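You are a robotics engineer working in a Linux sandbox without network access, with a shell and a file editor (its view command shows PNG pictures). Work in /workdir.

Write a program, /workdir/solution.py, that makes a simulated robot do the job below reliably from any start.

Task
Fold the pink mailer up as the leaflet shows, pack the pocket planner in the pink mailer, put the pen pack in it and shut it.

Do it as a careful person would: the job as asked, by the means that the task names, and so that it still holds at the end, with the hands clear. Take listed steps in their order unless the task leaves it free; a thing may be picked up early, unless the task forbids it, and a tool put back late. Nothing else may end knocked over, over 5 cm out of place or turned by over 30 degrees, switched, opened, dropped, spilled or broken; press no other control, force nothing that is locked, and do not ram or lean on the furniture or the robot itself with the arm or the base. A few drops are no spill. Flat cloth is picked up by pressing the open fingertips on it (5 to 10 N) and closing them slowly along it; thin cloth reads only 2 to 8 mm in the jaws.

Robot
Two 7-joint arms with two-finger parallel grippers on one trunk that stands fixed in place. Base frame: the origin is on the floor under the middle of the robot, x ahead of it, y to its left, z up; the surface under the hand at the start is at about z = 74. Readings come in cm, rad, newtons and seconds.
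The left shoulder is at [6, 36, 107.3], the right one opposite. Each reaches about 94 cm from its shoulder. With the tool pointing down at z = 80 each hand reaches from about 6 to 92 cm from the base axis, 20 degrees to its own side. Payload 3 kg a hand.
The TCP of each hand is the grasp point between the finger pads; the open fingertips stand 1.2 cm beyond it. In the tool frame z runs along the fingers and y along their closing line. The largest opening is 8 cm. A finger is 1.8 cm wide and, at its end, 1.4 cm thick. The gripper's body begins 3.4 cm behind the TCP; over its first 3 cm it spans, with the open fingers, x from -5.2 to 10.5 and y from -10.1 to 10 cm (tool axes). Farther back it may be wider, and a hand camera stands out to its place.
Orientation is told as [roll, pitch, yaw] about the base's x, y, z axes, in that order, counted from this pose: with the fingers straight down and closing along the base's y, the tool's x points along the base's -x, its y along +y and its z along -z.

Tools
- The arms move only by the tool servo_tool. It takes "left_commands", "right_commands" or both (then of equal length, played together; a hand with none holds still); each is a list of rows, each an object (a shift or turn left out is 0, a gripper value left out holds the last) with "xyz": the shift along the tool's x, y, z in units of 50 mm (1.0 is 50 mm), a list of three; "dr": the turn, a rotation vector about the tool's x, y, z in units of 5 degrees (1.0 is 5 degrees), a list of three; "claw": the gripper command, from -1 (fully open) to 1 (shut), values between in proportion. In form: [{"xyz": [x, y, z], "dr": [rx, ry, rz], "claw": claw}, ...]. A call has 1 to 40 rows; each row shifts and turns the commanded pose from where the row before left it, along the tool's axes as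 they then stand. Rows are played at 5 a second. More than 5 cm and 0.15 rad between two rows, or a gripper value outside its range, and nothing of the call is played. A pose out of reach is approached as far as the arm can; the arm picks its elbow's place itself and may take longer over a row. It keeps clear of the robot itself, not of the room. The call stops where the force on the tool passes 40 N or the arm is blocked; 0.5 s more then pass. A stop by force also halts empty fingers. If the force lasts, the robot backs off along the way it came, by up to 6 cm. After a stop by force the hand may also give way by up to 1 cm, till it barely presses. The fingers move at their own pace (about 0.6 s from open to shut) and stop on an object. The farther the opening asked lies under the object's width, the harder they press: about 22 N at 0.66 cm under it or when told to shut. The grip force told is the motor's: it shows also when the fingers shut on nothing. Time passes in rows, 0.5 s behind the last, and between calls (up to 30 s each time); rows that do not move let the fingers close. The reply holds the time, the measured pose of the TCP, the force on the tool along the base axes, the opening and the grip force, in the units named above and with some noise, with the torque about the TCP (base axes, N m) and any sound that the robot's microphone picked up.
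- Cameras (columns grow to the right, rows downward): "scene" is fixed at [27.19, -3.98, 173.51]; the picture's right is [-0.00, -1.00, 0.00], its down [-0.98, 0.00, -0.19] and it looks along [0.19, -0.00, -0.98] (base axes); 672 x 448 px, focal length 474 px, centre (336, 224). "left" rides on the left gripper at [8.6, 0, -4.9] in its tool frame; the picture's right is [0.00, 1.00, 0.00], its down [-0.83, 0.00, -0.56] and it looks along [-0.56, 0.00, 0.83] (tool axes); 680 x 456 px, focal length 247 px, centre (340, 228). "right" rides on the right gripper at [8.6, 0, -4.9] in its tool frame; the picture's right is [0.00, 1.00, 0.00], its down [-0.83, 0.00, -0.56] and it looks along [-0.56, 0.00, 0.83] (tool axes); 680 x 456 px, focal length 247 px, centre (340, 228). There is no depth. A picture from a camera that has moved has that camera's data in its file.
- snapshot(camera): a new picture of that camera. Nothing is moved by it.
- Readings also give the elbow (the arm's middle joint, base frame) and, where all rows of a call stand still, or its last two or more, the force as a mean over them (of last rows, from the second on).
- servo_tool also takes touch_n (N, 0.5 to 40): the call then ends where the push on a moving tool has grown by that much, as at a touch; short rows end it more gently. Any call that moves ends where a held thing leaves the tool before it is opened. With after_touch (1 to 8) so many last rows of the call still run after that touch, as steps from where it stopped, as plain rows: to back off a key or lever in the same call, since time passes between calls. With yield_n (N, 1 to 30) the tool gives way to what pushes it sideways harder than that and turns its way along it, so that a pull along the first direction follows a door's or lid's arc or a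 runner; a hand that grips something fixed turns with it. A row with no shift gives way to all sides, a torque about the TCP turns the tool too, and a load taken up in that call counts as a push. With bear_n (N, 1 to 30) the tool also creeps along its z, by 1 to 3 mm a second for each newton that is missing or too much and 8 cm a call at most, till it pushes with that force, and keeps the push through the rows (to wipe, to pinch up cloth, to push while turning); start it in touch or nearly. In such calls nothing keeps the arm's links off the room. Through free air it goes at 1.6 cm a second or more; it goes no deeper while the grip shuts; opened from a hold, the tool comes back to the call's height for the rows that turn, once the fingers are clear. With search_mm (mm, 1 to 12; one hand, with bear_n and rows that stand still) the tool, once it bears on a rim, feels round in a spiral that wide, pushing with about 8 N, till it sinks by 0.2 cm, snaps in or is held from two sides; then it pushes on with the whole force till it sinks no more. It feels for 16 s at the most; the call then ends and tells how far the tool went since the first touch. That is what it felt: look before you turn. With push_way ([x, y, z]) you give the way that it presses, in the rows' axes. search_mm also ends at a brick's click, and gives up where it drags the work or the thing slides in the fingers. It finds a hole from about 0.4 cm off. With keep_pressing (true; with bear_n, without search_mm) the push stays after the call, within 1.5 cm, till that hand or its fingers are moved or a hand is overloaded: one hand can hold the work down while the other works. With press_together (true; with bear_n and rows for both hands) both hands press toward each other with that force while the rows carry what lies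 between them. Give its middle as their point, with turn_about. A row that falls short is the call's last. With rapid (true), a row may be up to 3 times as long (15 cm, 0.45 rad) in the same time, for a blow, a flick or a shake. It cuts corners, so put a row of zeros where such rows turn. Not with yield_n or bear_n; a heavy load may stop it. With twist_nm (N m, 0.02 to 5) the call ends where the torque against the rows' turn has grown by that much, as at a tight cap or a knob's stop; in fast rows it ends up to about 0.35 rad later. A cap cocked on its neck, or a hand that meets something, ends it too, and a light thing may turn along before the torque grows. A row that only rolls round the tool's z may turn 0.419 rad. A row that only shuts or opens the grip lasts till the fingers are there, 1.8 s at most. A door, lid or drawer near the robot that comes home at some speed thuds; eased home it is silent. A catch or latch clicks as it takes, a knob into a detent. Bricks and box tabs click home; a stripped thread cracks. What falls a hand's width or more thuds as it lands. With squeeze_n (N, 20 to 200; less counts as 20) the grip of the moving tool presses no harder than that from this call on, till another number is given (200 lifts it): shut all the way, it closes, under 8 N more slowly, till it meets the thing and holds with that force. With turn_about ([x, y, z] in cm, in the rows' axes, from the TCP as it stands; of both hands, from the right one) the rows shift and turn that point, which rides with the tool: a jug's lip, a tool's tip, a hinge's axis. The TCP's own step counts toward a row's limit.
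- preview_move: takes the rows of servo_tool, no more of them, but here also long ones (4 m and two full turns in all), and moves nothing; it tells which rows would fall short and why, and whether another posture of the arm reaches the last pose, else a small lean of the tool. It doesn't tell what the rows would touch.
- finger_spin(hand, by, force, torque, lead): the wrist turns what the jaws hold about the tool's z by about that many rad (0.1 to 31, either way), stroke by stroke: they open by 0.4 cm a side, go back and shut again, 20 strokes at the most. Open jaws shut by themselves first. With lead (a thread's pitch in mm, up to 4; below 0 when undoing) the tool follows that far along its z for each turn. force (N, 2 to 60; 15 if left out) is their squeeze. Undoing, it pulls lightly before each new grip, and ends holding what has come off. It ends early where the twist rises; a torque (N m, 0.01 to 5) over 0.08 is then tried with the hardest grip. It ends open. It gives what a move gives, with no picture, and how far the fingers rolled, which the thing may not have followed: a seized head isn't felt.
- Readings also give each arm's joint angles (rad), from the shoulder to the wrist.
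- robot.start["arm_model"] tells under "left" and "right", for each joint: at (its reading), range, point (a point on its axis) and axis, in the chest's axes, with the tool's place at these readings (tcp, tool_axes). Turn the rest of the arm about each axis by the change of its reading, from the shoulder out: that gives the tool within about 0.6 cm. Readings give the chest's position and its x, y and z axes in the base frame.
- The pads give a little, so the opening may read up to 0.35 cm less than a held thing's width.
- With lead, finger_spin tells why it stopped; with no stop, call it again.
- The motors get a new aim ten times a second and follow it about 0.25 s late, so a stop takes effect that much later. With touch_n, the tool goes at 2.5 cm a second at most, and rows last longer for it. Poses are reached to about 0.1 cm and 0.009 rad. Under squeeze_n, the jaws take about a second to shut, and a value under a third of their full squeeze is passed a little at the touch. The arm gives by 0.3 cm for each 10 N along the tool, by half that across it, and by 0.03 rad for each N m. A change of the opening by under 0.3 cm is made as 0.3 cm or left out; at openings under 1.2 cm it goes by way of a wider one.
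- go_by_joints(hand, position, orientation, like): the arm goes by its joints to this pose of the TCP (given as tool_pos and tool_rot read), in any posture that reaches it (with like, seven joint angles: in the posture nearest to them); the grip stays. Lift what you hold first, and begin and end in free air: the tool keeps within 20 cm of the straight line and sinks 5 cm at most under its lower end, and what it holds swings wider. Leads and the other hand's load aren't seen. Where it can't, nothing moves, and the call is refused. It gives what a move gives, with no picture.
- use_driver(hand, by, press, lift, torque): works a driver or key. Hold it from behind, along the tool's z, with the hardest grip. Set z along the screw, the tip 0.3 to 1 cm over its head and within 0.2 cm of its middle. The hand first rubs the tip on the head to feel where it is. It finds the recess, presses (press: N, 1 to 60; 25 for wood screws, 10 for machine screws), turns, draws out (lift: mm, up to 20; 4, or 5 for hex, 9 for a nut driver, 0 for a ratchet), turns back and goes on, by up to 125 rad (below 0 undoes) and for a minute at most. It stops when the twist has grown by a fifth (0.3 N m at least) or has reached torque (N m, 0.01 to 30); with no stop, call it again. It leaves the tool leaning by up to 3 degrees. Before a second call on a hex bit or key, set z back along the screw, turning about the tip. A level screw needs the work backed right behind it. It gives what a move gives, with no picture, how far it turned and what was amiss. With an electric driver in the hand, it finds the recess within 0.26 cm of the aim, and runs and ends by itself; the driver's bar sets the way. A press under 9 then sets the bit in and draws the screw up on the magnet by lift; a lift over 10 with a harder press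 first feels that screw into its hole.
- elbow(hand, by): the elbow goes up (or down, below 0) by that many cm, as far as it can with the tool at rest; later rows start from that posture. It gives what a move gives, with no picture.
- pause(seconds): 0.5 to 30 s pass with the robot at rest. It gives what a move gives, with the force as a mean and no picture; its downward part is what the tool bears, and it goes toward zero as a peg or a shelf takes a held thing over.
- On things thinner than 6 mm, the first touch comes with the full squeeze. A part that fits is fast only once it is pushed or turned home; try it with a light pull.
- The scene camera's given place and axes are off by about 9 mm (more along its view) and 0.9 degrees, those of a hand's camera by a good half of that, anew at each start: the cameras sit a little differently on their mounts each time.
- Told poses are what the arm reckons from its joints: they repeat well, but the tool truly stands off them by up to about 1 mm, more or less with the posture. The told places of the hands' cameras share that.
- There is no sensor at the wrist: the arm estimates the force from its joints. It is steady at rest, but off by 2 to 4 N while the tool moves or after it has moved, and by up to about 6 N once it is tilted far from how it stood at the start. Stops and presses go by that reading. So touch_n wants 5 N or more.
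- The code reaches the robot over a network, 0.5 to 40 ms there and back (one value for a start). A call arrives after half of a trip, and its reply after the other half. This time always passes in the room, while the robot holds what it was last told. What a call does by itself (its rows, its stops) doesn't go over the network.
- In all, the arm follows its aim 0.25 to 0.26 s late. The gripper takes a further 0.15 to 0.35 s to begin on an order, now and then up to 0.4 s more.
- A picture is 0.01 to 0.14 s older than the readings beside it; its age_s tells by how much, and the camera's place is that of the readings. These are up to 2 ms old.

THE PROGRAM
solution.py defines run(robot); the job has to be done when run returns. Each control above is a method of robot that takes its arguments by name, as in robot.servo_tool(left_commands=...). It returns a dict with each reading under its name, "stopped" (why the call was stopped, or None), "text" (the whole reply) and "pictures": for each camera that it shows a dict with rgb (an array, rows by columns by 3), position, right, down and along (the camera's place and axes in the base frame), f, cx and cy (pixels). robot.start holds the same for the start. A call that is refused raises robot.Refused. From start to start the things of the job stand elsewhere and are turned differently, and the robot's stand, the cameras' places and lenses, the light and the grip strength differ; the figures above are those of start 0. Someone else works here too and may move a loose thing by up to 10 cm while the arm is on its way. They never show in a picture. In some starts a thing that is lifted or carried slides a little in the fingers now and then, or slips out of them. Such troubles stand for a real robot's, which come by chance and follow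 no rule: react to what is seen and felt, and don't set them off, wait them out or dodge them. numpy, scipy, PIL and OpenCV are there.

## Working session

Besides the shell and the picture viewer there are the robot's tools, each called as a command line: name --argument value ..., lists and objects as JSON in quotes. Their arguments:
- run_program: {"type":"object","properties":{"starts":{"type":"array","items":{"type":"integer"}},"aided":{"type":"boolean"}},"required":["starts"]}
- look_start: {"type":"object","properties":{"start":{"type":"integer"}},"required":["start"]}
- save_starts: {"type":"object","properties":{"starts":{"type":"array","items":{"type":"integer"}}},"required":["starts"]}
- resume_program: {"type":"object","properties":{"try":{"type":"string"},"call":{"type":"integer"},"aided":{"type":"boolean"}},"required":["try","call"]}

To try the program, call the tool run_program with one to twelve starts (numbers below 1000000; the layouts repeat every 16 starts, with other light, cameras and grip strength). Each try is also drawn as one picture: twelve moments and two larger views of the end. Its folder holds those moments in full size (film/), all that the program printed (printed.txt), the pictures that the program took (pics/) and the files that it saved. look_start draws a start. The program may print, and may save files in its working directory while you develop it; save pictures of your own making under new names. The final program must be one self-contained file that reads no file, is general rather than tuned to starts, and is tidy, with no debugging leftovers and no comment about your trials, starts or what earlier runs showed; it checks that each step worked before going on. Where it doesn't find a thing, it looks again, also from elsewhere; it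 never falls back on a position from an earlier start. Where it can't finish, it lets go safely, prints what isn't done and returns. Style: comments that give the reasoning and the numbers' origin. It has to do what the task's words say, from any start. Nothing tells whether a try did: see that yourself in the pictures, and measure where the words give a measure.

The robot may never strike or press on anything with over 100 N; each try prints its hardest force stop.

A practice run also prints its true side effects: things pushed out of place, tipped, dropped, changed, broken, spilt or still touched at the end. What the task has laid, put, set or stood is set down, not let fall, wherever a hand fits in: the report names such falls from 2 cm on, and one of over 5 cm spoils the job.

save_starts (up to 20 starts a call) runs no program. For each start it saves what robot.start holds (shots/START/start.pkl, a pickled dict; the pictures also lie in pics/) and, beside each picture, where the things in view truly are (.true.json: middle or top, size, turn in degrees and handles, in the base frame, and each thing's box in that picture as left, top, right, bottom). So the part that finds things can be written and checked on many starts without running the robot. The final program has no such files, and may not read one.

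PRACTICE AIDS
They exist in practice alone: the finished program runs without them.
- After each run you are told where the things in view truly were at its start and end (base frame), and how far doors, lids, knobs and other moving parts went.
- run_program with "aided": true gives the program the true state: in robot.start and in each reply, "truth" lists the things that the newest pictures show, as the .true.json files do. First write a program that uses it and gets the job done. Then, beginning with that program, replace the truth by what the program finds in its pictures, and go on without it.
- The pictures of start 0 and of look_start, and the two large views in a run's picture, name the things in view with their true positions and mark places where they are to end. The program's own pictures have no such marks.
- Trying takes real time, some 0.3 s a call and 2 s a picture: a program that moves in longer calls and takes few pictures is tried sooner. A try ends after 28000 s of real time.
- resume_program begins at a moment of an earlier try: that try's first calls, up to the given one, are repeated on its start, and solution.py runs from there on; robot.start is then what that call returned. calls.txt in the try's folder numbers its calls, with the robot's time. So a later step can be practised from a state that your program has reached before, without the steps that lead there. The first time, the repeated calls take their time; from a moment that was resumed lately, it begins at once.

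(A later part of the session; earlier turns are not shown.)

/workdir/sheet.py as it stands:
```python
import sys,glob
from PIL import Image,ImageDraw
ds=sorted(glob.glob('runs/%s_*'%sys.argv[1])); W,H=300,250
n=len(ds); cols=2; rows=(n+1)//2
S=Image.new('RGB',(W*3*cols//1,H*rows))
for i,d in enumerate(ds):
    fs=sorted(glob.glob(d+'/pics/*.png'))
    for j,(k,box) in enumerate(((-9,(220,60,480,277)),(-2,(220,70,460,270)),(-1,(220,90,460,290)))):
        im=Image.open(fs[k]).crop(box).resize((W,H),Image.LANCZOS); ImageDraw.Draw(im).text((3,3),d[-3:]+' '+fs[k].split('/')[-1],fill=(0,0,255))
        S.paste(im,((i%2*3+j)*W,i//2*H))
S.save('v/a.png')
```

run_program --starts '[5004,90013,123454,700015,8188,33341,456798,20015]'

```text
start 5004: the program ran to its end; ended at 926 s after 522 calls; force stops 1, the hardest at 40 N; side effects: none; picture: runs/132_start5004/film.png
truly, at the start (base frame, cm): pink mailer middle [60.4, 10.0, 74.1], turned -47.0 degrees; pocket planner middle [54.1, -19.7, 75.2], turned -122.0 degrees; pink mailer inside top [60.6, 10.3, 74.3], turned -47.0 degrees; pen pack middle [62.2, -25.2, 75.2], turned -127.0 degrees; pink mailer left back ear middle [59.1, 23.5, 74.1], turned to 0.0 degrees (shut 90.0, open 0.0); pink mailer left outer wall middle [52.4, 18.7, 74.1], turned to -0.0 degrees (shut 90.0, open 0.0); pink mailer left wall top middle [50.2, 21.1, 74.1], turned to 0.0 degrees (shut 90.0, open 0.0); pink mailer back wall middle [66.5, 15.6, 74.1], turned to -0.0 degrees (shut 90.0, open 0.0); pink mailer left lid wing middle [65.9, 28.5, 74.1], turned to 0.0 degrees (shut 90.0, open 0.0); pink mailer left inner wall middle [48.0, 23.5, 74.1], turned to 0.0 degrees (shut 90.0, open 0.0); pink mailer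 lid middle [72.6, 21.2, 74.1], turned to -0.0 degrees (shut 90.0, open 0.0); pink mailer left front ear middle [47.0, 12.4, 74.1], turned to -0.0 degrees (shut 90.0, open 0.0); order tray middle [58.1, -22.4, 74.5], turned -124.0 degrees; pink mailer front wall middle [54.2, 4.4, 74.1], turned to 0.0 degrees (shut 90.0, open 0.0); pink mailer right back ear middle [73.7, 7.5, 74.1], turned to 0.0 degrees (shut 90.0, open 0.0); pink mailer tuck flap middle [78.3, 26.4, 74.1], turned to -0.0 degrees (shut 90.0, open 0.0)
truly, at the end (base frame, cm): order tray middle [58.1, -22.4, 74.5], turned -124.0 degrees; pink mailer left wall top middle [54.8, -2.2, 80.0], turned to 92.5 degrees (shut 90.0, open 0.0); pink mailer left outer wall middle [54.8, -2.5, 77.1], turned to 89.5 degrees (shut 90.0, open 0.0); pink mailer left lid wing middle [54.6, -1.3, 77.7], turned to 91.8 degrees (shut 90.0, open 0.0); pink mailer left inner wall middle [54.7, -1.8, 77.1], turned to 86.8 degrees (shut 90.0, open 0.0); pink mailer right wall top middle [54.0, 14.8, 80.0], turned to 94.8 degrees (shut 90.0, open 0.0); pink mailer right outer wall middle [54.0, 15.1, 77.1], turned to 89.6 degrees (shut 90.0, open 0.0); pink mailer right inner wall middle [54.1, 14.5, 77.1], turned to 84.9 degrees (shut 90.0, open 0.0); pink mailer right lid wing middle [54.0, 13.8, 77.7], turned to 93.8 degrees (shut 90.0, open 0.0)
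truly, parts that move: pink mailer left back ear turns from 90 (shut) to 0 (open) degrees: 0 at the start, -22.5 to 158.2 on the way, 89.5 at the end; pink mailer left outer wall turns from 90 (shut) to 0 (open) degrees: -0 at the start, -0.6 to 90.4 on the way, 89.5 at the end; pink mailer left wall top turns from 90 (shut) to 0 (open) degrees: 0 at the start, -0.4 to 99.4 on the way, 92.5 at the end; pink mailer back wall turns from 90 (shut) to 0 (open) degrees: -0 at the start, -0 to 146.1 on the way, 91.2 at the end; pink mailer left lid wing turns from 90 (shut) to 0 (open) degrees: 0 at the start, -0.8 to 160.9 on the way, 91.8 at the end; pink mailer left inner wall turns from 90 (shut) to 0 (open) degrees: 0 at the start, 0 to 109.7 on the way, 86.8 at the end; pink mailer lid turns from 90 (shut) to 0 (open) degrees: -0 at the start, -88 to 91.1 on the way, 91.1 at the end; pink mailer left front ear turns from 90 (shut) to 0 (open) degrees: -0 at the start, -17.4 to 159.3 on the way, 89.5 at the end
The mailer is folded, packed and shut.

start 90013: the program ran to its end; ended at 872 s after 489 calls; force stops 0; side effects: none; picture: runs/132_start90013/film.png
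truly, at the start (base frame, cm): pink mailer middle [60.6, 17.1, 74.1], turned -110.0 degrees; pocket planner middle [56.0, -29.6, 75.2], turned -71.0 degrees; pink mailer inside top [61.0, 17.0, 74.3], turned -110.0 degrees; pen pack middle [65.3, -26.7, 75.2], turned -76.0 degrees; pink mailer left outer wall middle [64.6, 28.3, 74.1], turned to -0.0 degrees (shut 90.0, open 0.0); pink mailer front wall middle [52.8, 19.9, 74.1], turned to 0.0 degrees (shut 90.0, open 0.0); pink mailer left front ear middle [56.5, 30.1, 74.1], turned to -0.0 degrees (shut 90.0, open 0.0); pink mailer left wall top middle [65.7, 31.3, 74.1], turned to 0.0 degrees (shut 90.0, open 0.0); pink mailer back wall middle [68.5, 14.3, 74.1], turned to -0.0 degrees (shut 90.0, open 0.0); pink mailer left back ear middle [72.0, 24.6, 74.1], turned to 0.0 degrees (shut 90.0, open 0.0); pink mailer left inner wall middle [66.8, 34.4, 74.1], turned to 0.0 degrees (shut 90.0, open 0.0); pink mailer right front ear middle [49.3, 9.6, 74.1], turned to -0.0 degrees (shut 90.0, open 0.0); pink mailer right outer wall middle [56.7, 6.0, 74.1], turned to -0.0 degrees (shut 90.0, open 0.0); pink mailer right back ear middle [64.8, 4.1, 74.1], turned to 0.0 degrees (shut 90.0, open 0.0); pink mailer lid middle [76.2, 11.6, 74.1], turned to -0.0 degrees (shut 90.0, open 0.0); pink mailer left lid wing middle [79.6, 20.9, 74.1], turned to 0.0 degrees (shut 90.0, open 0.0)
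truly, at the end (base frame, cm): order tray middle [60.6, -28.2, 74.5], turned -73.0 degrees; pink mailer left wall top middle [54.1, -3.9, 80.1], turned to 88.7 degrees (shut 90.0, open 0.0); pink mailer left outer wall middle [54.1, -4.3, 77.1], turned to 89.5 degrees (shut 90.0, open 0.0); pink mailer left lid wing middle [54.0, -2.9, 77.8], turned to 94.5 degrees (shut 90.0, open 0.0); pink mailer left inner wall middle [54.1, -3.5, 77.2], turned to 90.6 degrees (shut 90.0, open 0.0); pink mailer right wall top middle [54.3, 13.1, 80.0], turned to 94.8 degrees (shut 90.0, open 0.0); pink mailer lid middle [54.1, 4.6, 79.9], turned to 90.6 degrees (shut 90.0, open 0.0); pink mailer right outer wall middle [54.3, 13.4, 77.1], turned to 89.6 degrees (shut 90.0, open 0.0); pink mailer right lid wing middle [54.2, 12.3, 77.8], turned to 89.8 degrees (shut 90.0, open 0.0); pink mailer right inner wall middle [54.3, 12.8, 77.1], turned to 84.9 degrees (shut 90.0, open 0.0); pink mailer back wall middle [48.8, 4.7, 77.1], turned to 90.9 degrees (shut 90.0, open 0.0)
truly, parts that move: pink mailer left outer wall turns from 90 (shut) to 0 (open) degrees: -0 at the start, -0.3 to 90.4 on the way, 89.5 at the end; pink mailer front wall turns from 90 (shut) to 0 (open) degrees: 0 at the start, -20 to 145.6 on the way, 89.4 at the end; pink mailer left front ear turns from 90 (shut) to 0 (open) degrees: -0 at the start, -20.3 to 156.9 on the way, 89.5 at the end; pink mailer left wall top turns from 90 (shut) to 0 (open) degrees: 0 at the start, -0.4 to 99.4 on the way, 88.7 at the end; pink mailer back wall turns from 90 (shut) to 0 (open) degrees: -0 at the start, -0 to 145 on the way, 90.9 at the end; pink mailer left back ear turns from 90 (shut) to 0 (open) degrees: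 0 at the start, -19.6 to 157.6 on the way, 89.5 at the end; pink mailer left inner wall turns from 90 (shut) to 0 (open) degrees: 0 at the start, 0 to 102.3 on the way, 90.6 at the end; pink mailer right front ear turns from 90 (shut) to 0 (open) degrees: -0 at the start, -20.3 to 156.3 on the way, 89.5 at the end
The mailer is folded, packed and shut.

start 123454: the program ran to its end; ended at 971 s after 554 calls; force stops 4, the hardest at 42 N; side effects: none; picture: runs/132_start123454/film.png
truly, at the start (base frame, cm): pink mailer middle [43.6, 11.6, 74.1], turned 36.0 degrees; pocket planner middle [43.8, -27.5, 75.2], turned -74.0 degrees; pink mailer inside top [43.3, 11.9, 74.3], turned 36.0 degrees; pen pack middle [53.3, -25.2, 75.2], turned -79.0 degrees; pink mailer right outer wall middle [53.1, 18.6, 74.1], turned to -0.0 degrees (shut 90.0, open 0.0); pink mailer right front ear middle [57.2, 11.4, 74.1], turned to -0.0 degrees (shut 90.0, open 0.0); order tray middle [48.4, -26.4, 74.5], turned -76.0 degrees; pink mailer front wall middle [48.5, 4.9, 74.1], turned to 0.0 degrees (shut 90.0, open 0.0); pink mailer right wall top middle [55.8, 20.5, 74.1], turned to 0.0 degrees (shut 90.0, open 0.0); pink mailer right back ear middle [47.5, 24.6, 74.1], turned to 0.0 degrees (shut 90.0, open 0.0); pink mailer right inner wall middle [58.4, 22.4, 74.1], turned to 0.0 degrees (shut 90.0, open 0.0); pink mailer back wall middle [38.6, 18.3, 74.1], turned to -0.0 degrees (shut 90.0, open 0.0); pink mailer left front ear middle [39.7, -1.5, 74.1], turned to -0.0 degrees (shut 90.0, open 0.0); pink mailer left outer wall middle [34.1, 4.6, 74.1], turned to -0.0 degrees (shut 90.0, open 0.0); pink mailer right lid wing middle [41.7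, 30.8, 74.1], turned to 0.0 degrees (shut 90.0, open 0.0); pink mailer lid middle [33.8, 24.9, 74.1], turned to -0.0 degrees (shut 90.0, open 0.0)
truly, at the end (base frame, cm): order tray middle [48.4, -26.4, 74.5], turned -76.0 degrees; pink mailer left wall top middle [54.5, -3.5, 80.1], turned to 88.9 degrees (shut 90.0, open 0.0); pink mailer left outer wall middle [54.5, -3.8, 77.1], turned to 89.5 degrees (shut 90.0, open 0.0); pink mailer left lid wing middle [54.4, -2.5, 77.7], turned to 92.9 degrees (shut 90.0, open 0.0); pink mailer left inner wall middle [54.5, -3.1, 77.2], turned to 90.4 degrees (shut 90.0, open 0.0); pink mailer right wall top middle [54.7, 13.6, 80.0], turned to 94.8 degrees (shut 90.0, open 0.0); pink mailer right outer wall middle [54.7, 13.9, 77.1], turned to 89.6 degrees (shut 90.0, open 0.0); pink mailer right lid wing middle [54.6, 12.7, 77.7], turned to 92.1 degrees (shut 90.0, open 0.0); pink mailer right inner wall middle [54.7, 13.2, 77.1], turned to 84.9 degrees (shut 90.0, open 0.0); pink mailer lid middle [54.6, 5.1, 79.9], turned to 90.7 degrees (shut 90.0, open 0.0)
truly, parts that move: pink mailer right outer wall turns from 90 (shut) to 0 (open) degrees: -0 at the start, -0.9 to 90 on the way, 89.6 at the end; pink mailer right front ear turns from 90 (shut) to 0 (open) degrees: -0 at the start, -19.1 to 160.2 on the way, 89.5 at the end; pink mailer front wall turns from 90 (shut) to 0 (open) degrees: 0 at the start, -19.9 to 145.1 on the way, 89.3 at the end; pink mailer right wall top turns from 90 (shut) to 0 (open) degrees: 0 at the start, 0 to 95 on the way, 94.8 at the end; pink mailer right back ear turns from 90 (shut) to 0 (open) degrees: 0 at the start, -22.9 to 158.4 on the way, 89.5 at the end; pink mailer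 right inner wall turns from 90 (shut) to 0 (open) degrees: 0 at the start, 0 to 105.4 on the way, 84.9 at the end; pink mailer back wall turns from 90 (shut) to 0 (open) degrees: -0 at the start, -0 to 146.2 on the way, 91.1 at the end; pink mailer left front ear turns from 90 (shut) to 0 (open) degrees: -0 at the start, -19.1 to 159.2 on the way, 89.5 at the end
The mailer is folded, packed and shut.

start 700015: the program ran to its end; ended at 900 s after 496 calls; force stops 0; side effects: none; picture: runs/132_start700015/film.png
truly, at the start (base frame, cm): pink mailer middle [57.6, -7.0, 74.1], turned 64.0 degrees; pocket planner middle [59.1, -39.6, 75.2], turned -66.0 degrees; pink mailer inside top [57.3, -6.8, 74.3], turned 64.0 degrees; pen pack middle [68.1, -35.9, 75.2], turned -71.0 degrees; pink mailer right outer wall middle [62.8, 3.7, 74.1], turned to -0.0 degrees (shut 90.0, open 0.0); pink mailer right wall top middle [64.2, 6.6, 74.1], turned to 0.0 degrees (shut 90.0, open 0.0); pink mailer right inner wall middle [65.6, 9.5, 74.1], turned to 0.0 degrees (shut 90.0, open 0.0); pink mailer right front ear middle [69.8, -0.7, 74.1], turned to -0.0 degrees (shut 90.0, open 0.0); pink mailer right back ear middle [55.0, 6.4, 74.1], turned to 0.0 degrees (shut 90.0, open 0.0); pink mailer front wall middle [65.1, -10.6, 74.1], turned to 0.0 degrees (shut 90.0, open 0.0); pink mailer back wall middle [50.1, -3.3, 74.1], turned to -0.0 degrees (shut 90.0, open 0.0); pink mailer right lid wing middle [47.0, 9.1, 74.1], turned to 0.0 degrees (shut 90.0, open 0.0); order tray middle [63.5, -37.8, 74.5], turned -68.0 degrees; pink mailer lid middle [42.7, 0.2, 74.1], turned to -0.0 degrees (shut 90.0, open 0.0); pink mailer left outer wall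 middle [52.5, -17.6, 74.1], turned to -0.0 degrees (shut 90.0, open 0.0); pink mailer left front ear middle [60.3, -20.3, 74.1], turned to -0.0 degrees (shut 90.0, open 0.0)
truly, at the end (base frame, cm): order tray middle [63.5, -37.8, 74.5], turned -68.0 degrees; pink mailer left wall top middle [54.0, -2.6, 80.1], turned to 88.9 degrees (shut 90.0, open 0.0); pink mailer left outer wall middle [54.0, -2.9, 77.1], turned to 89.5 degrees (shut 90.0, open 0.0); pink mailer left lid wing middle [53.9, -1.8, 77.7], turned to 89.0 degrees (shut 90.0, open 0.0); pink mailer left inner wall middle [54.0, -2.2, 77.2], turned to 90.4 degrees (shut 90.0, open 0.0); pink mailer right wall top middle [54.1, 14.5, 80.0], turned to 94.3 degrees (shut 90.0, open 0.0); pink mailer right outer wall middle [54.1, 14.8, 77.1], turned to 89.6 degrees (shut 90.0, open 0.0); pink mailer right inner wall middle [54.1, 14.1, 77.1], turned to 85.0 degrees (shut 90.0, open 0.0); pink mailer right lid wing middle [54.0, 13.5, 77.7], turned to 93.5 degrees (shut 90.0, open 0.0); pink mailer lid middle [54.0, 6.0, 79.9], turned to 91.1 degrees (shut 90.0, open 0.0)
truly, parts that move: pink mailer right outer wall turns from 90 (shut) to 0 (open) degrees: -0 at the start, -1.1 to 90.4 on the way, 89.6 at the end; pink mailer right wall top turns from 90 (shut) to 0 (open) degrees: 0 at the start, 0 to 95 on the way, 94.3 at the end; pink mailer right inner wall turns from 90 (shut) to 0 (open) degrees: 0 at the start, 0 to 101.8 on the way, 85 at the end; pink mailer right front ear turns from 90 (shut) to 0 (open) degrees: -0 at the start, -19.4 to 157.8 on the way, 89.5 at the end; pink mailer right back ear turns from 90 (shut) to 0 (open) degrees: 0 at the start, -21.5 to 155.7 on the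 way, 89.5 at the end; pink mailer front wall turns from 90 (shut) to 0 (open) degrees: 0 at the start, -19.5 to 145.2 on the way, 89.3 at the end; pink mailer back wall turns from 90 (shut) to 0 (open) degrees: -0 at the start, -0 to 145.7 on the way, 91.1 at the end; pink mailer right lid wing turns from 90 (shut) to 0 (open) degrees: 0 at the start, 0 to 163.1 on the way, 93.5 at the end
The mailer is folded, packed and shut.

start 8188: the program ran to its end; ended at 977 s after 556 calls; force stops 2, the hardest at 45 N; side effects: none; picture: runs/132_start8188/film.png
truly, at the start (base frame, cm): pink mailer middle [60.4, 10.0, 74.1], turned -48.0 degrees; pocket planner middle [54.1, -19.7, 75.2], turned -122.0 degrees; pink mailer inside top [60.7, 10.2, 74.3], turned -48.0 degrees; pen pack middle [62.2, -25.2, 75.2], turned -127.0 degrees; pink mailer left inner wall middle [48.0, 23.5, 74.1], turned to 0.0 degrees (shut 90.0, open 0.0); pink mailer left wall top middle [50.2, 21.1, 74.1], turned to 0.0 degrees (shut 90.0, open 0.0); pink mailer left outer wall middle [52.4, 18.7, 74.1], turned to -0.0 degrees (shut 90.0, open 0.0); order tray middle [58.1, -22.4, 74.5], turned -124.0 degrees; pink mailer left front ear middle [47.0, 12.4, 74.1], turned to -0.0 degrees (shut 90.0, open 0.0); pink mailer left back ear middle [59.1, 23.5, 74.1], turned to 0.0 degrees (shut 90.0, open 0.0); pink mailer front wall middle [54.2, 4.3, 74.1], turned to 0.0 degrees (shut 90.0, open 0.0); pink mailer right front ear middle [61.6, -3.6, 74.1], turned to -0.0 degrees (shut 90.0, open 0.0); pink mailer left lid wing middle [65.9, 28.4, 74.1], turned to 0.0 degrees (shut 90.0, open 0.0); pink mailer back wall middle [66.5, 15.6, 74.1], turned to -0.0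 degrees (shut 90.0, open 0.0); pink mailer right inner wall middle [72.7, -3.5, 74.1], turned to 0.0 degrees (shut 90.0, open 0.0); pink mailer right wall top middle [70.5, -1.2, 74.1], turned to 0.0 degrees (shut 90.0, open 0.0)
truly, at the end (base frame, cm): order tray middle [58.1, -22.4, 74.5], turned -124.0 degrees; pink mailer left wall top middle [55.0, -3.0, 80.1], turned to 88.3 degrees (shut 90.0, open 0.0); pink mailer left outer wall middle [55.0, -3.4, 77.1], turned to 89.5 degrees (shut 90.0, open 0.0); pink mailer left lid wing middle [54.9, -2.1, 77.8], turned to 92.4 degrees (shut 90.0, open 0.0); pink mailer left inner wall middle [55.0, -2.6, 77.2], turned to 91.0 degrees (shut 90.0, open 0.0); pink mailer right wall top middle [54.2, 14.0, 80.0], turned to 93.7 degrees (shut 90.0, open 0.0); pink mailer right outer wall middle [54.2, 14.3, 77.1], turned to 89.5 degrees (shut 90.0, open 0.0); pink mailer right inner wall middle [54.3, 13.6, 77.1], turned to 85.6 degrees (shut 90.0, open 0.0); pink mailer right lid wing middle [54.2, 13.0, 77.8], turned to 93.6 degrees (shut 90.0, open 0.0); pink mailer lid middle [54.6, 5.5, 79.9], turned to 90.3 degrees (shut 90.0, open 0.0)
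truly, parts that move: pink mailer left inner wall turns from 90 (shut) to 0 (open) degrees: 0 at the start, 0 to 109.4 on the way, 91 at the end; pink mailer left wall top turns from 90 (shut) to 0 (open) degrees: 0 at the start, -0.4 to 99 on the way, 88.3 at the end; pink mailer left outer wall turns from 90 (shut) to 0 (open) degrees: -0 at the start, -0.5 to 90.4 on the way, 89.5 at the end; pink mailer left front ear turns from 90 (shut) to 0 (open) degrees: -0 at the start, -18.2 to 159.3 on the way, 89.5 at the end; pink mailer left back ear turns from 90 (shut) to 0 (open) degrees: 0 at the start, -21 to 158.5 on the way, 89.5 at the end; pink mailer front wall turns from 90 (shut) to 0 (open) degrees: 0 at the start, -20 to 144.8 on the way, 89.3 at the end; pink mailer right front ear turns from 90 (shut) to 0 (open) degrees: -0 at the start, -18.2 to 158 on the way, 89.5 at the end; pink mailer left lid wing turns from 90 (shut) to 0 (open) degrees: 0 at the start, -0.6 to 157.3 on the way, 92.4 at the end
The mailer is folded, packed and shut.

start 33341: the program ran to its end; ended at 891 s after 504 calls; force stops 3, the hardest at 46 N; side effects: none; picture: runs/132_start33341/film.png
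truly, at the start (base frame, cm): pink mailer middle [60.6, 17.1, 74.1], turned -110.0 degrees; pocket planner middle [56.0, -29.6, 75.2], turned -71.0 degrees; pink mailer inside top [61.0, 17.0, 74.3], turned -110.0 degrees; pen pack middle [65.3, -26.7, 75.2], turned -76.0 degrees; order tray middle [60.6, -28.2, 74.5], turned -73.0 degrees; pink mailer front wall middle [52.8, 19.9, 74.1], turned to 0.0 degrees (shut 90.0, open 0.0); pink mailer left front ear middle [56.5, 30.1, 74.1], turned to -0.0 degrees (shut 90.0, open 0.0); pink mailer right front ear middle [49.3, 9.6, 74.1], turned to -0.0 degrees (shut 90.0, open 0.0); pink mailer left outer wall middle [64.6, 28.3, 74.1], turned to -0.0 degrees (shut 90.0, open 0.0); pink mailer right inner wall middle [54.5, -0.1, 74.1], turned to 0.0 degrees (shut 90.0, open 0.0); pink mailer right outer wall middle [56.7, 6.0, 74.1], turned to -0.0 degrees (shut 90.0, open 0.0); pink mailer left wall top middle [65.7, 31.3, 74.1], turned to 0.0 degrees (shut 90.0, open 0.0); pink mailer right wall top middle [55.6, 2.9, 74.1], turned to 0.0 degrees (shut 90.0, open 0.0); pink mailer back wall middle [68.5, 14.3, 74.1], turned to -0.0 degrees (shut 90.0, open 0.0); pink mailer left inner wall middle [66.8, 34.4, 74.1], turned to 0.0 degrees (shut 90.0, open 0.0); pink mailer left back ear middle [72.0, 24.6, 74.1], turned to 0.0 degrees (shut 90.0, open 0.0)
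truly, at the end (base frame, cm): order tray middle [60.6, -28.2, 74.5], turned -73.0 degrees; pink mailer left wall top middle [53.8, -4.1, 80.1], turned to 88.1 degrees (shut 90.0, open 0.0); pink mailer left outer wall middle [53.7, -4.4, 77.1], turned to 89.5 degrees (shut 90.0, open 0.0); pink mailer left inner wall middle [53.8, -3.7, 77.2], turned to 91.2 degrees (shut 90.0, open 0.0); pink mailer left lid wing middle [53.7, -3.0, 77.7], turned to 95.5 degrees (shut 90.0, open 0.0); pink mailer right wall top middle [54.3, 13.0, 80.0], turned to 93.9 degrees (shut 90.0, open 0.0); pink mailer lid middle [54.0, 4.4, 79.8], turned to 91.3 degrees (shut 90.0, open 0.0); pink mailer right outer wall middle [54.4, 13.3, 77.1], turned to 89.5 degrees (shut 90.0, open 0.0); pink mailer right inner wall middle [54.3, 12.6, 77.1], turned to 85.4 degrees (shut 90.0, open 0.0); pink mailer right lid wing middle [54.2, 12.0, 77.7], turned to 92.7 degrees (shut 90.0, open 0.0); pink mailer back wall middle [48.7, 4.6, 77.1], turned to 91.1 degrees (shut 90.0, open 0.0)
truly, parts that move: pink mailer front wall turns from 90 (shut) to 0 (open) degrees: 0 at the start, -19.5 to 144.5 on the way, 89.3 at the end; pink mailer left front ear turns from 90 (shut) to 0 (open) degrees: -0 at the start, -17.6 to 158.6 on the way, 89.5 at the end; pink mailer right front ear turns from 90 (shut) to 0 (open) degrees: -0 at the start, -17.6 to 157.8 on the way, 89.5 at the end; pink mailer left outer wall turns from 90 (shut) to 0 (open) degrees: -0 at the start, -0.7 to 90.5 on the way, 89.5 at the end; pink mailer right inner wall turns from 90 (shut) to 0 (open) degrees: 0 at the start, 0 to 111 on the way, 85.4 at the end; pink mailer right outer wall turns from 90 (shut) to 0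 (open) degrees: -0 at the start, -1.4 to 90.4 on the way, 89.5 at the end; pink mailer left wall top turns from 90 (shut) to 0 (open) degrees: 0 at the start, -0.4 to 99.4 on the way, 88.1 at the end; pink mailer right wall top turns from 90 (shut) to 0 (open) degrees: 0 at the start, 0 to 95.1 on the way, 93.9 at the end
The mailer is folded, packed and shut.

start 456798: the program ran to its end; ended at 920 s after 512 calls; force stops 1, the hardest at 41 N; side effects: none; picture: runs/132_start456798/film.png
truly, at the start (base frame, cm): pink mailer middle [43.6, 11.6, 74.1], turned 36.0 degrees; pocket planner middle [43.8, -27.5, 75.2], turned -74.0 degrees; pink mailer inside top [43.3, 11.9, 74.3], turned 36.0 degrees; pen pack middle [53.3, -25.2, 75.2], turned -79.0 degrees; pink mailer right front ear middle [57.2, 11.4, 74.1], turned to -0.0 degrees (shut 90.0, open 0.0); pink mailer right outer wall middle [53.1, 18.6, 74.1], turned to -0.0 degrees (shut 90.0, open 0.0); pink mailer right wall top middle [55.8, 20.5, 74.1], turned to 0.0 degrees (shut 90.0, open 0.0); pink mailer right inner wall middle [58.4, 22.4, 74.1], turned to 0.0 degrees (shut 90.0, open 0.0); order tray middle [48.4, -26.4, 74.5], turned -76.0 degrees; pink mailer front wall middle [48.5, 4.9, 74.1], turned to 0.0 degrees (shut 90.0, open 0.0); pink mailer right back ear middle [47.5, 24.7, 74.1], turned to 0.0 degrees (shut 90.0, open 0.0); pink mailer back wall middle [38.6, 18.4, 74.1], turned to -0.0 degrees (shut 90.0, open 0.0); pink mailer right lid wing middle [41.7, 30.8, 74.1], turned to 0.0 degrees (shut 90.0, open 0.0); pink mailer left front ear middle [39.7, -1.4, 74.1], turned to -0.0 degrees (shut 90.0, open 0.0); pink mailer left outer wall middle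 [34.1, 4.6, 74.1], turned to -0.0 degrees (shut 90.0, open 0.0); pink mailer lid middle [33.8, 25.0, 74.1], turned to -0.0 degrees (shut 90.0, open 0.0)
truly, at the end (base frame, cm): order tray middle [48.4, -26.4, 74.5], turned -76.0 degrees; pink mailer left wall top middle [54.6, -2.9, 80.1], turned to 88.5 degrees (shut 90.0, open 0.0); pink mailer left outer wall middle [54.6, -3.3, 77.1], turned to 89.5 degrees (shut 90.0, open 0.0); pink mailer left lid wing middle [54.6, -2.1, 77.8], turned to 90.5 degrees (shut 90.0, open 0.0); pink mailer left inner wall middle [54.6, -2.5, 77.2], turned to 90.8 degrees (shut 90.0, open 0.0); pink mailer right wall top middle [54.5, 14.1, 80.0], turned to 94.2 degrees (shut 90.0, open 0.0); pink mailer right outer wall middle [54.5, 14.4, 77.1], turned to 89.6 degrees (shut 90.0, open 0.0); pink mailer right inner wall middle [54.5, 13.7, 77.1], turned to 85.1 degrees (shut 90.0, open 0.0); pink mailer right lid wing middle [54.5, 13.1, 77.8], turned to 94.2 degrees (shut 90.0, open 0.0); pink mailer lid middle [54.5, 5.6, 79.9], turned to 90.3 degrees (shut 90.0, open 0.0)
truly, parts that move: pink mailer right front ear turns from 90 (shut) to 0 (open) degrees: -0 at the start, -17.6 to 159.8 on the way, 89.5 at the end; pink mailer right outer wall turns from 90 (shut) to 0 (open) degrees: -0 at the start, -1.1 to 90.4 on the way, 89.6 at the end; pink mailer right wall top turns from 90 (shut) to 0 (open) degrees: 0 at the start, 0 to 95.9 on the way, 94.2 at the end; pink mailer right inner wall turns from 90 (shut) to 0 (open) degrees: 0 at the start, 0 to 109.8 on the way, 85.1 at the end; pink mailer front wall turns from 90 (shut) to 0 (open) degrees: 0 at the start, -19.3 to 144.5 on the way, 89.2 at the end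; pink mailer right back ear turns from 90 (shut) to 0 (open) degrees: 0 at the start, -25.5 to 156.1 on the way, 89.5 at the end; pink mailer back wall turns from 90 (shut) to 0 (open) degrees: -0 at the start, -0 to 147.2 on the way, 91.2 at the end; pink mailer right lid wing turns from 90 (shut) to 0 (open) degrees: 0 at the start, -0.2 to 160.5 on the way, 94.2 at the end
The mailer is folded, packed and shut.

start 20015: the program ran to its end; ended at 934 s after 517 calls; force stops 0; side effects: none; picture: runs/132_start20015/film.png
truly, at the start (base frame, cm): pink mailer middle [57.6, -7.0, 74.1], turned 64.0 degrees; pocket planner middle [59.1, -39.6, 75.2], turned -66.0 degrees; pink mailer inside top [57.3, -6.8, 74.3], turned 64.0 degrees; pen pack middle [68.1, -35.9, 75.2], turned -71.0 degrees; pink mailer right outer wall middle [62.8, 3.7, 74.1], turned to -0.0 degrees (shut 90.0, open 0.0); pink mailer right wall top middle [64.2, 6.6, 74.1], turned to 0.0 degrees (shut 90.0, open 0.0); pink mailer right back ear middle [55.0, 6.4, 74.1], turned to 0.0 degrees (shut 90.0, open 0.0); pink mailer right front ear middle [69.8, -0.7, 74.1], turned to -0.0 degrees (shut 90.0, open 0.0); pink mailer back wall middle [50.1, -3.3, 74.1], turned to -0.0 degrees (shut 90.0, open 0.0); pink mailer right inner wall middle [65.6, 9.5, 74.1], turned to 0.0 degrees (shut 90.0, open 0.0); pink mailer front wall middle [65.1, -10.6, 74.1], turned to 0.0 degrees (shut 90.0, open 0.0); pink mailer right lid wing middle [47.0, 9.1, 74.1], turned to 0.0 degrees (shut 90.0, open 0.0); pink mailer lid middle [42.7, 0.2, 74.1], turned to -0.0 degrees (shut 90.0, open 0.0); pink mailer left outer wall middle [52.5, -17.6, 74.1], turned to -0.0 degrees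 (shut 90.0, open 0.0); pink mailer left back ear middle [45.5, -13.2, 74.1], turned to 0.0 degrees (shut 90.0, open 0.0); pink mailer left front ear middle [60.3, -20.3, 74.1], turned to -0.0 degrees (shut 90.0, open 0.0)
truly, at the end (base frame, cm): order tray middle [63.5, -37.8, 74.5], turned -68.0 degrees; pink mailer left wall top middle [55.5, -2.9, 80.1], turned to 89.1 degrees (shut 90.0, open 0.0); pink mailer left outer wall middle [55.5, -3.2, 77.1], turned to 89.5 degrees (shut 90.0, open 0.0); pink mailer left lid wing middle [55.4, -2.0, 77.7], turned to 93.4 degrees (shut 90.0, open 0.0); pink mailer left inner wall middle [55.4, -2.5, 77.2], turned to 90.2 degrees (shut 90.0, open 0.0); pink mailer right wall top middle [54.9, 14.1, 80.0], turned to 94.8 degrees (shut 90.0, open 0.0); pink mailer right outer wall middle [54.9, 14.5, 77.1], turned to 89.6 degrees (shut 90.0, open 0.0); pink mailer right inner wall middle [54.9, 13.7, 77.1], turned to 84.6 degrees (shut 90.0, open 0.0); pink mailer right lid wing middle [54.8, 13.2, 77.7], turned to 93.4 degrees (shut 90.0, open 0.0); pink mailer lid middle [55.1, 5.6, 79.9], turned to 90.9 degrees (shut 90.0, open 0.0)
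truly, parts that move: pink mailer right outer wall turns from 90 (shut) to 0 (open) degrees: -0 at the start, -1.1 to 90.4 on the way, 89.6 at the end; pink mailer right wall top turns from 90 (shut) to 0 (open) degrees: 0 at the start, 0 to 95.3 on the way, 94.8 at the end; pink mailer right back ear turns from 90 (shut) to 0 (open) degrees: 0 at the start, -22.2 to 155 on the way, 89.5 at the end; pink mailer right front ear turns from 90 (shut) to 0 (open) degrees: -0 at the start, -18.2 to 160 on the way, 89.5 at the end; pink mailer back wall turns from 90 (shut) to 0 (open) degrees: -0 at the start, -0 to 146 on the way, 91.1 at the end; pink mailer right inner wall turns from 90 (shut) to 0 (open) degrees: 0 at the start, 0 to 109.3 on the way, 84.6 at the end; pink mailer front wall turns from 90 (shut) to 0 (open) degrees: 0 at the start, -19.9 to 144.8 on the way, 89.3 at the end; pink mailer right lid wing turns from 90 (shut) to 0 (open) degrees: 0 at the start, 0 to 159 on the way, 93.4 at the end
The mailer is folded, packed and shut.
```

```bash
cd /workdir && cmp solution.py solution_127.py && echo same && wc solution.py && python sheet.py 132; ls -la v/a.png
```

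```text
same
 1506  9932 76491 solution.py
-rw-r--r-- 1 agent agent 2320351 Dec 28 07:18 v/a.png
```

View /workdir/v/a.png

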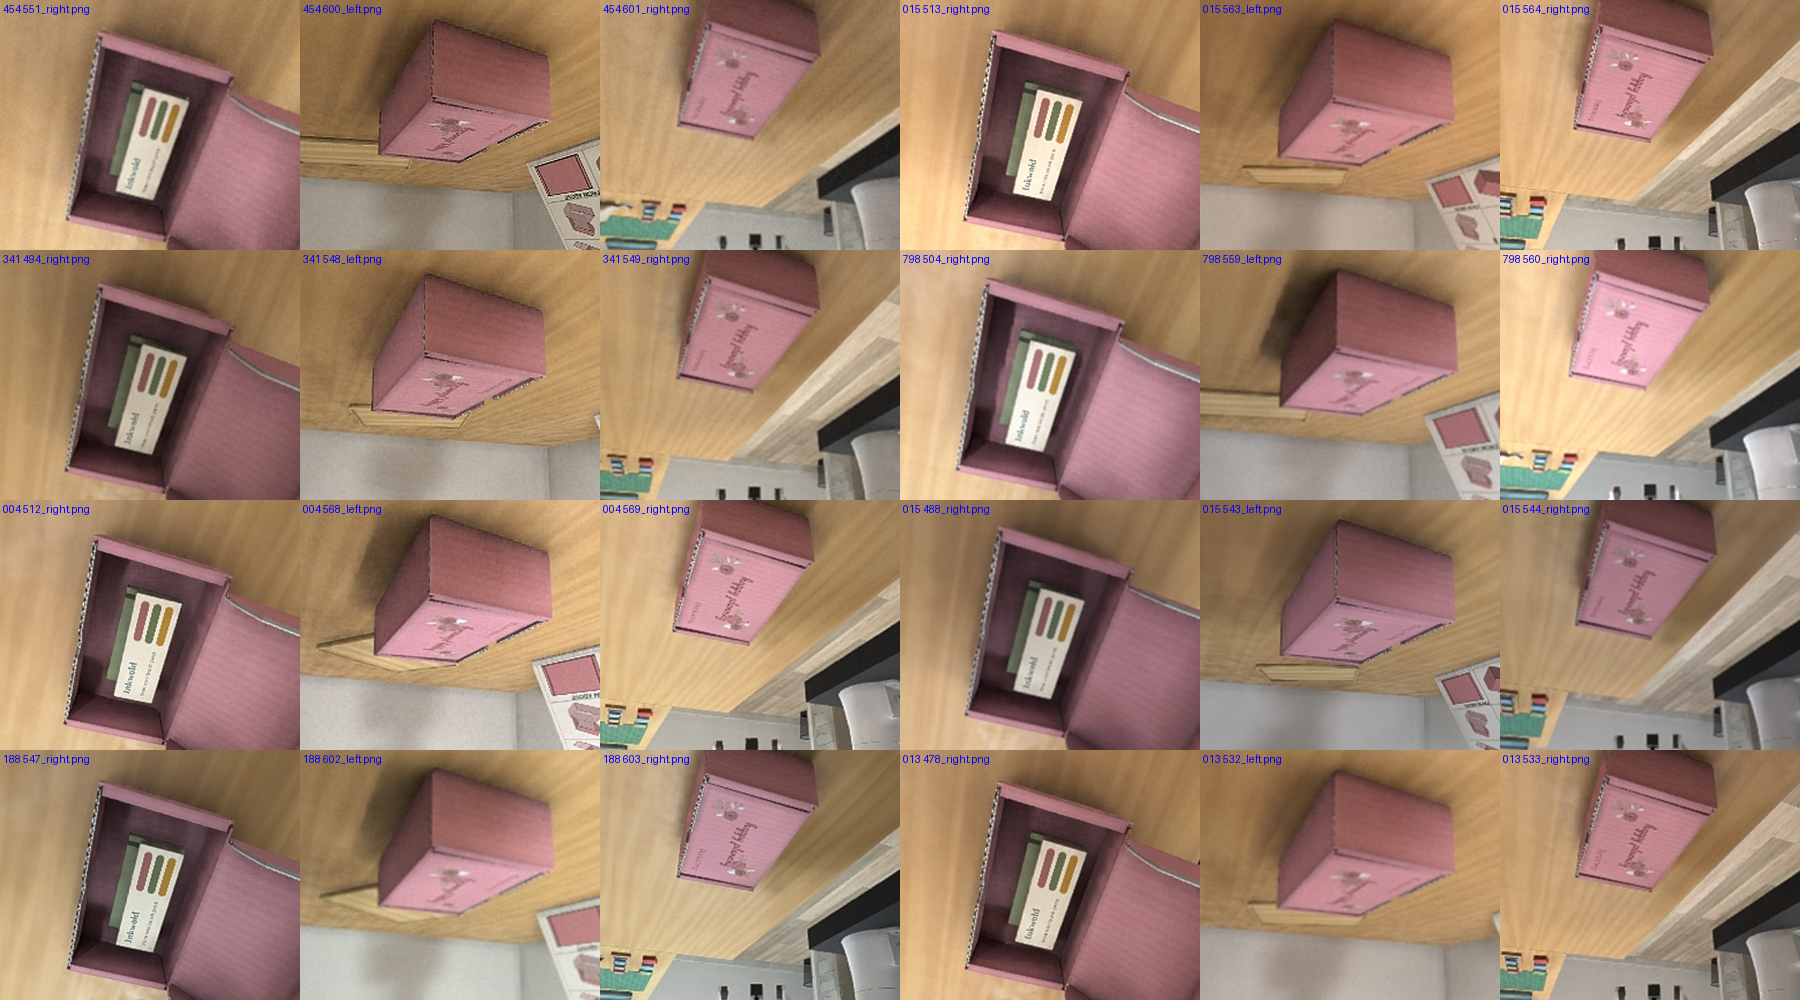

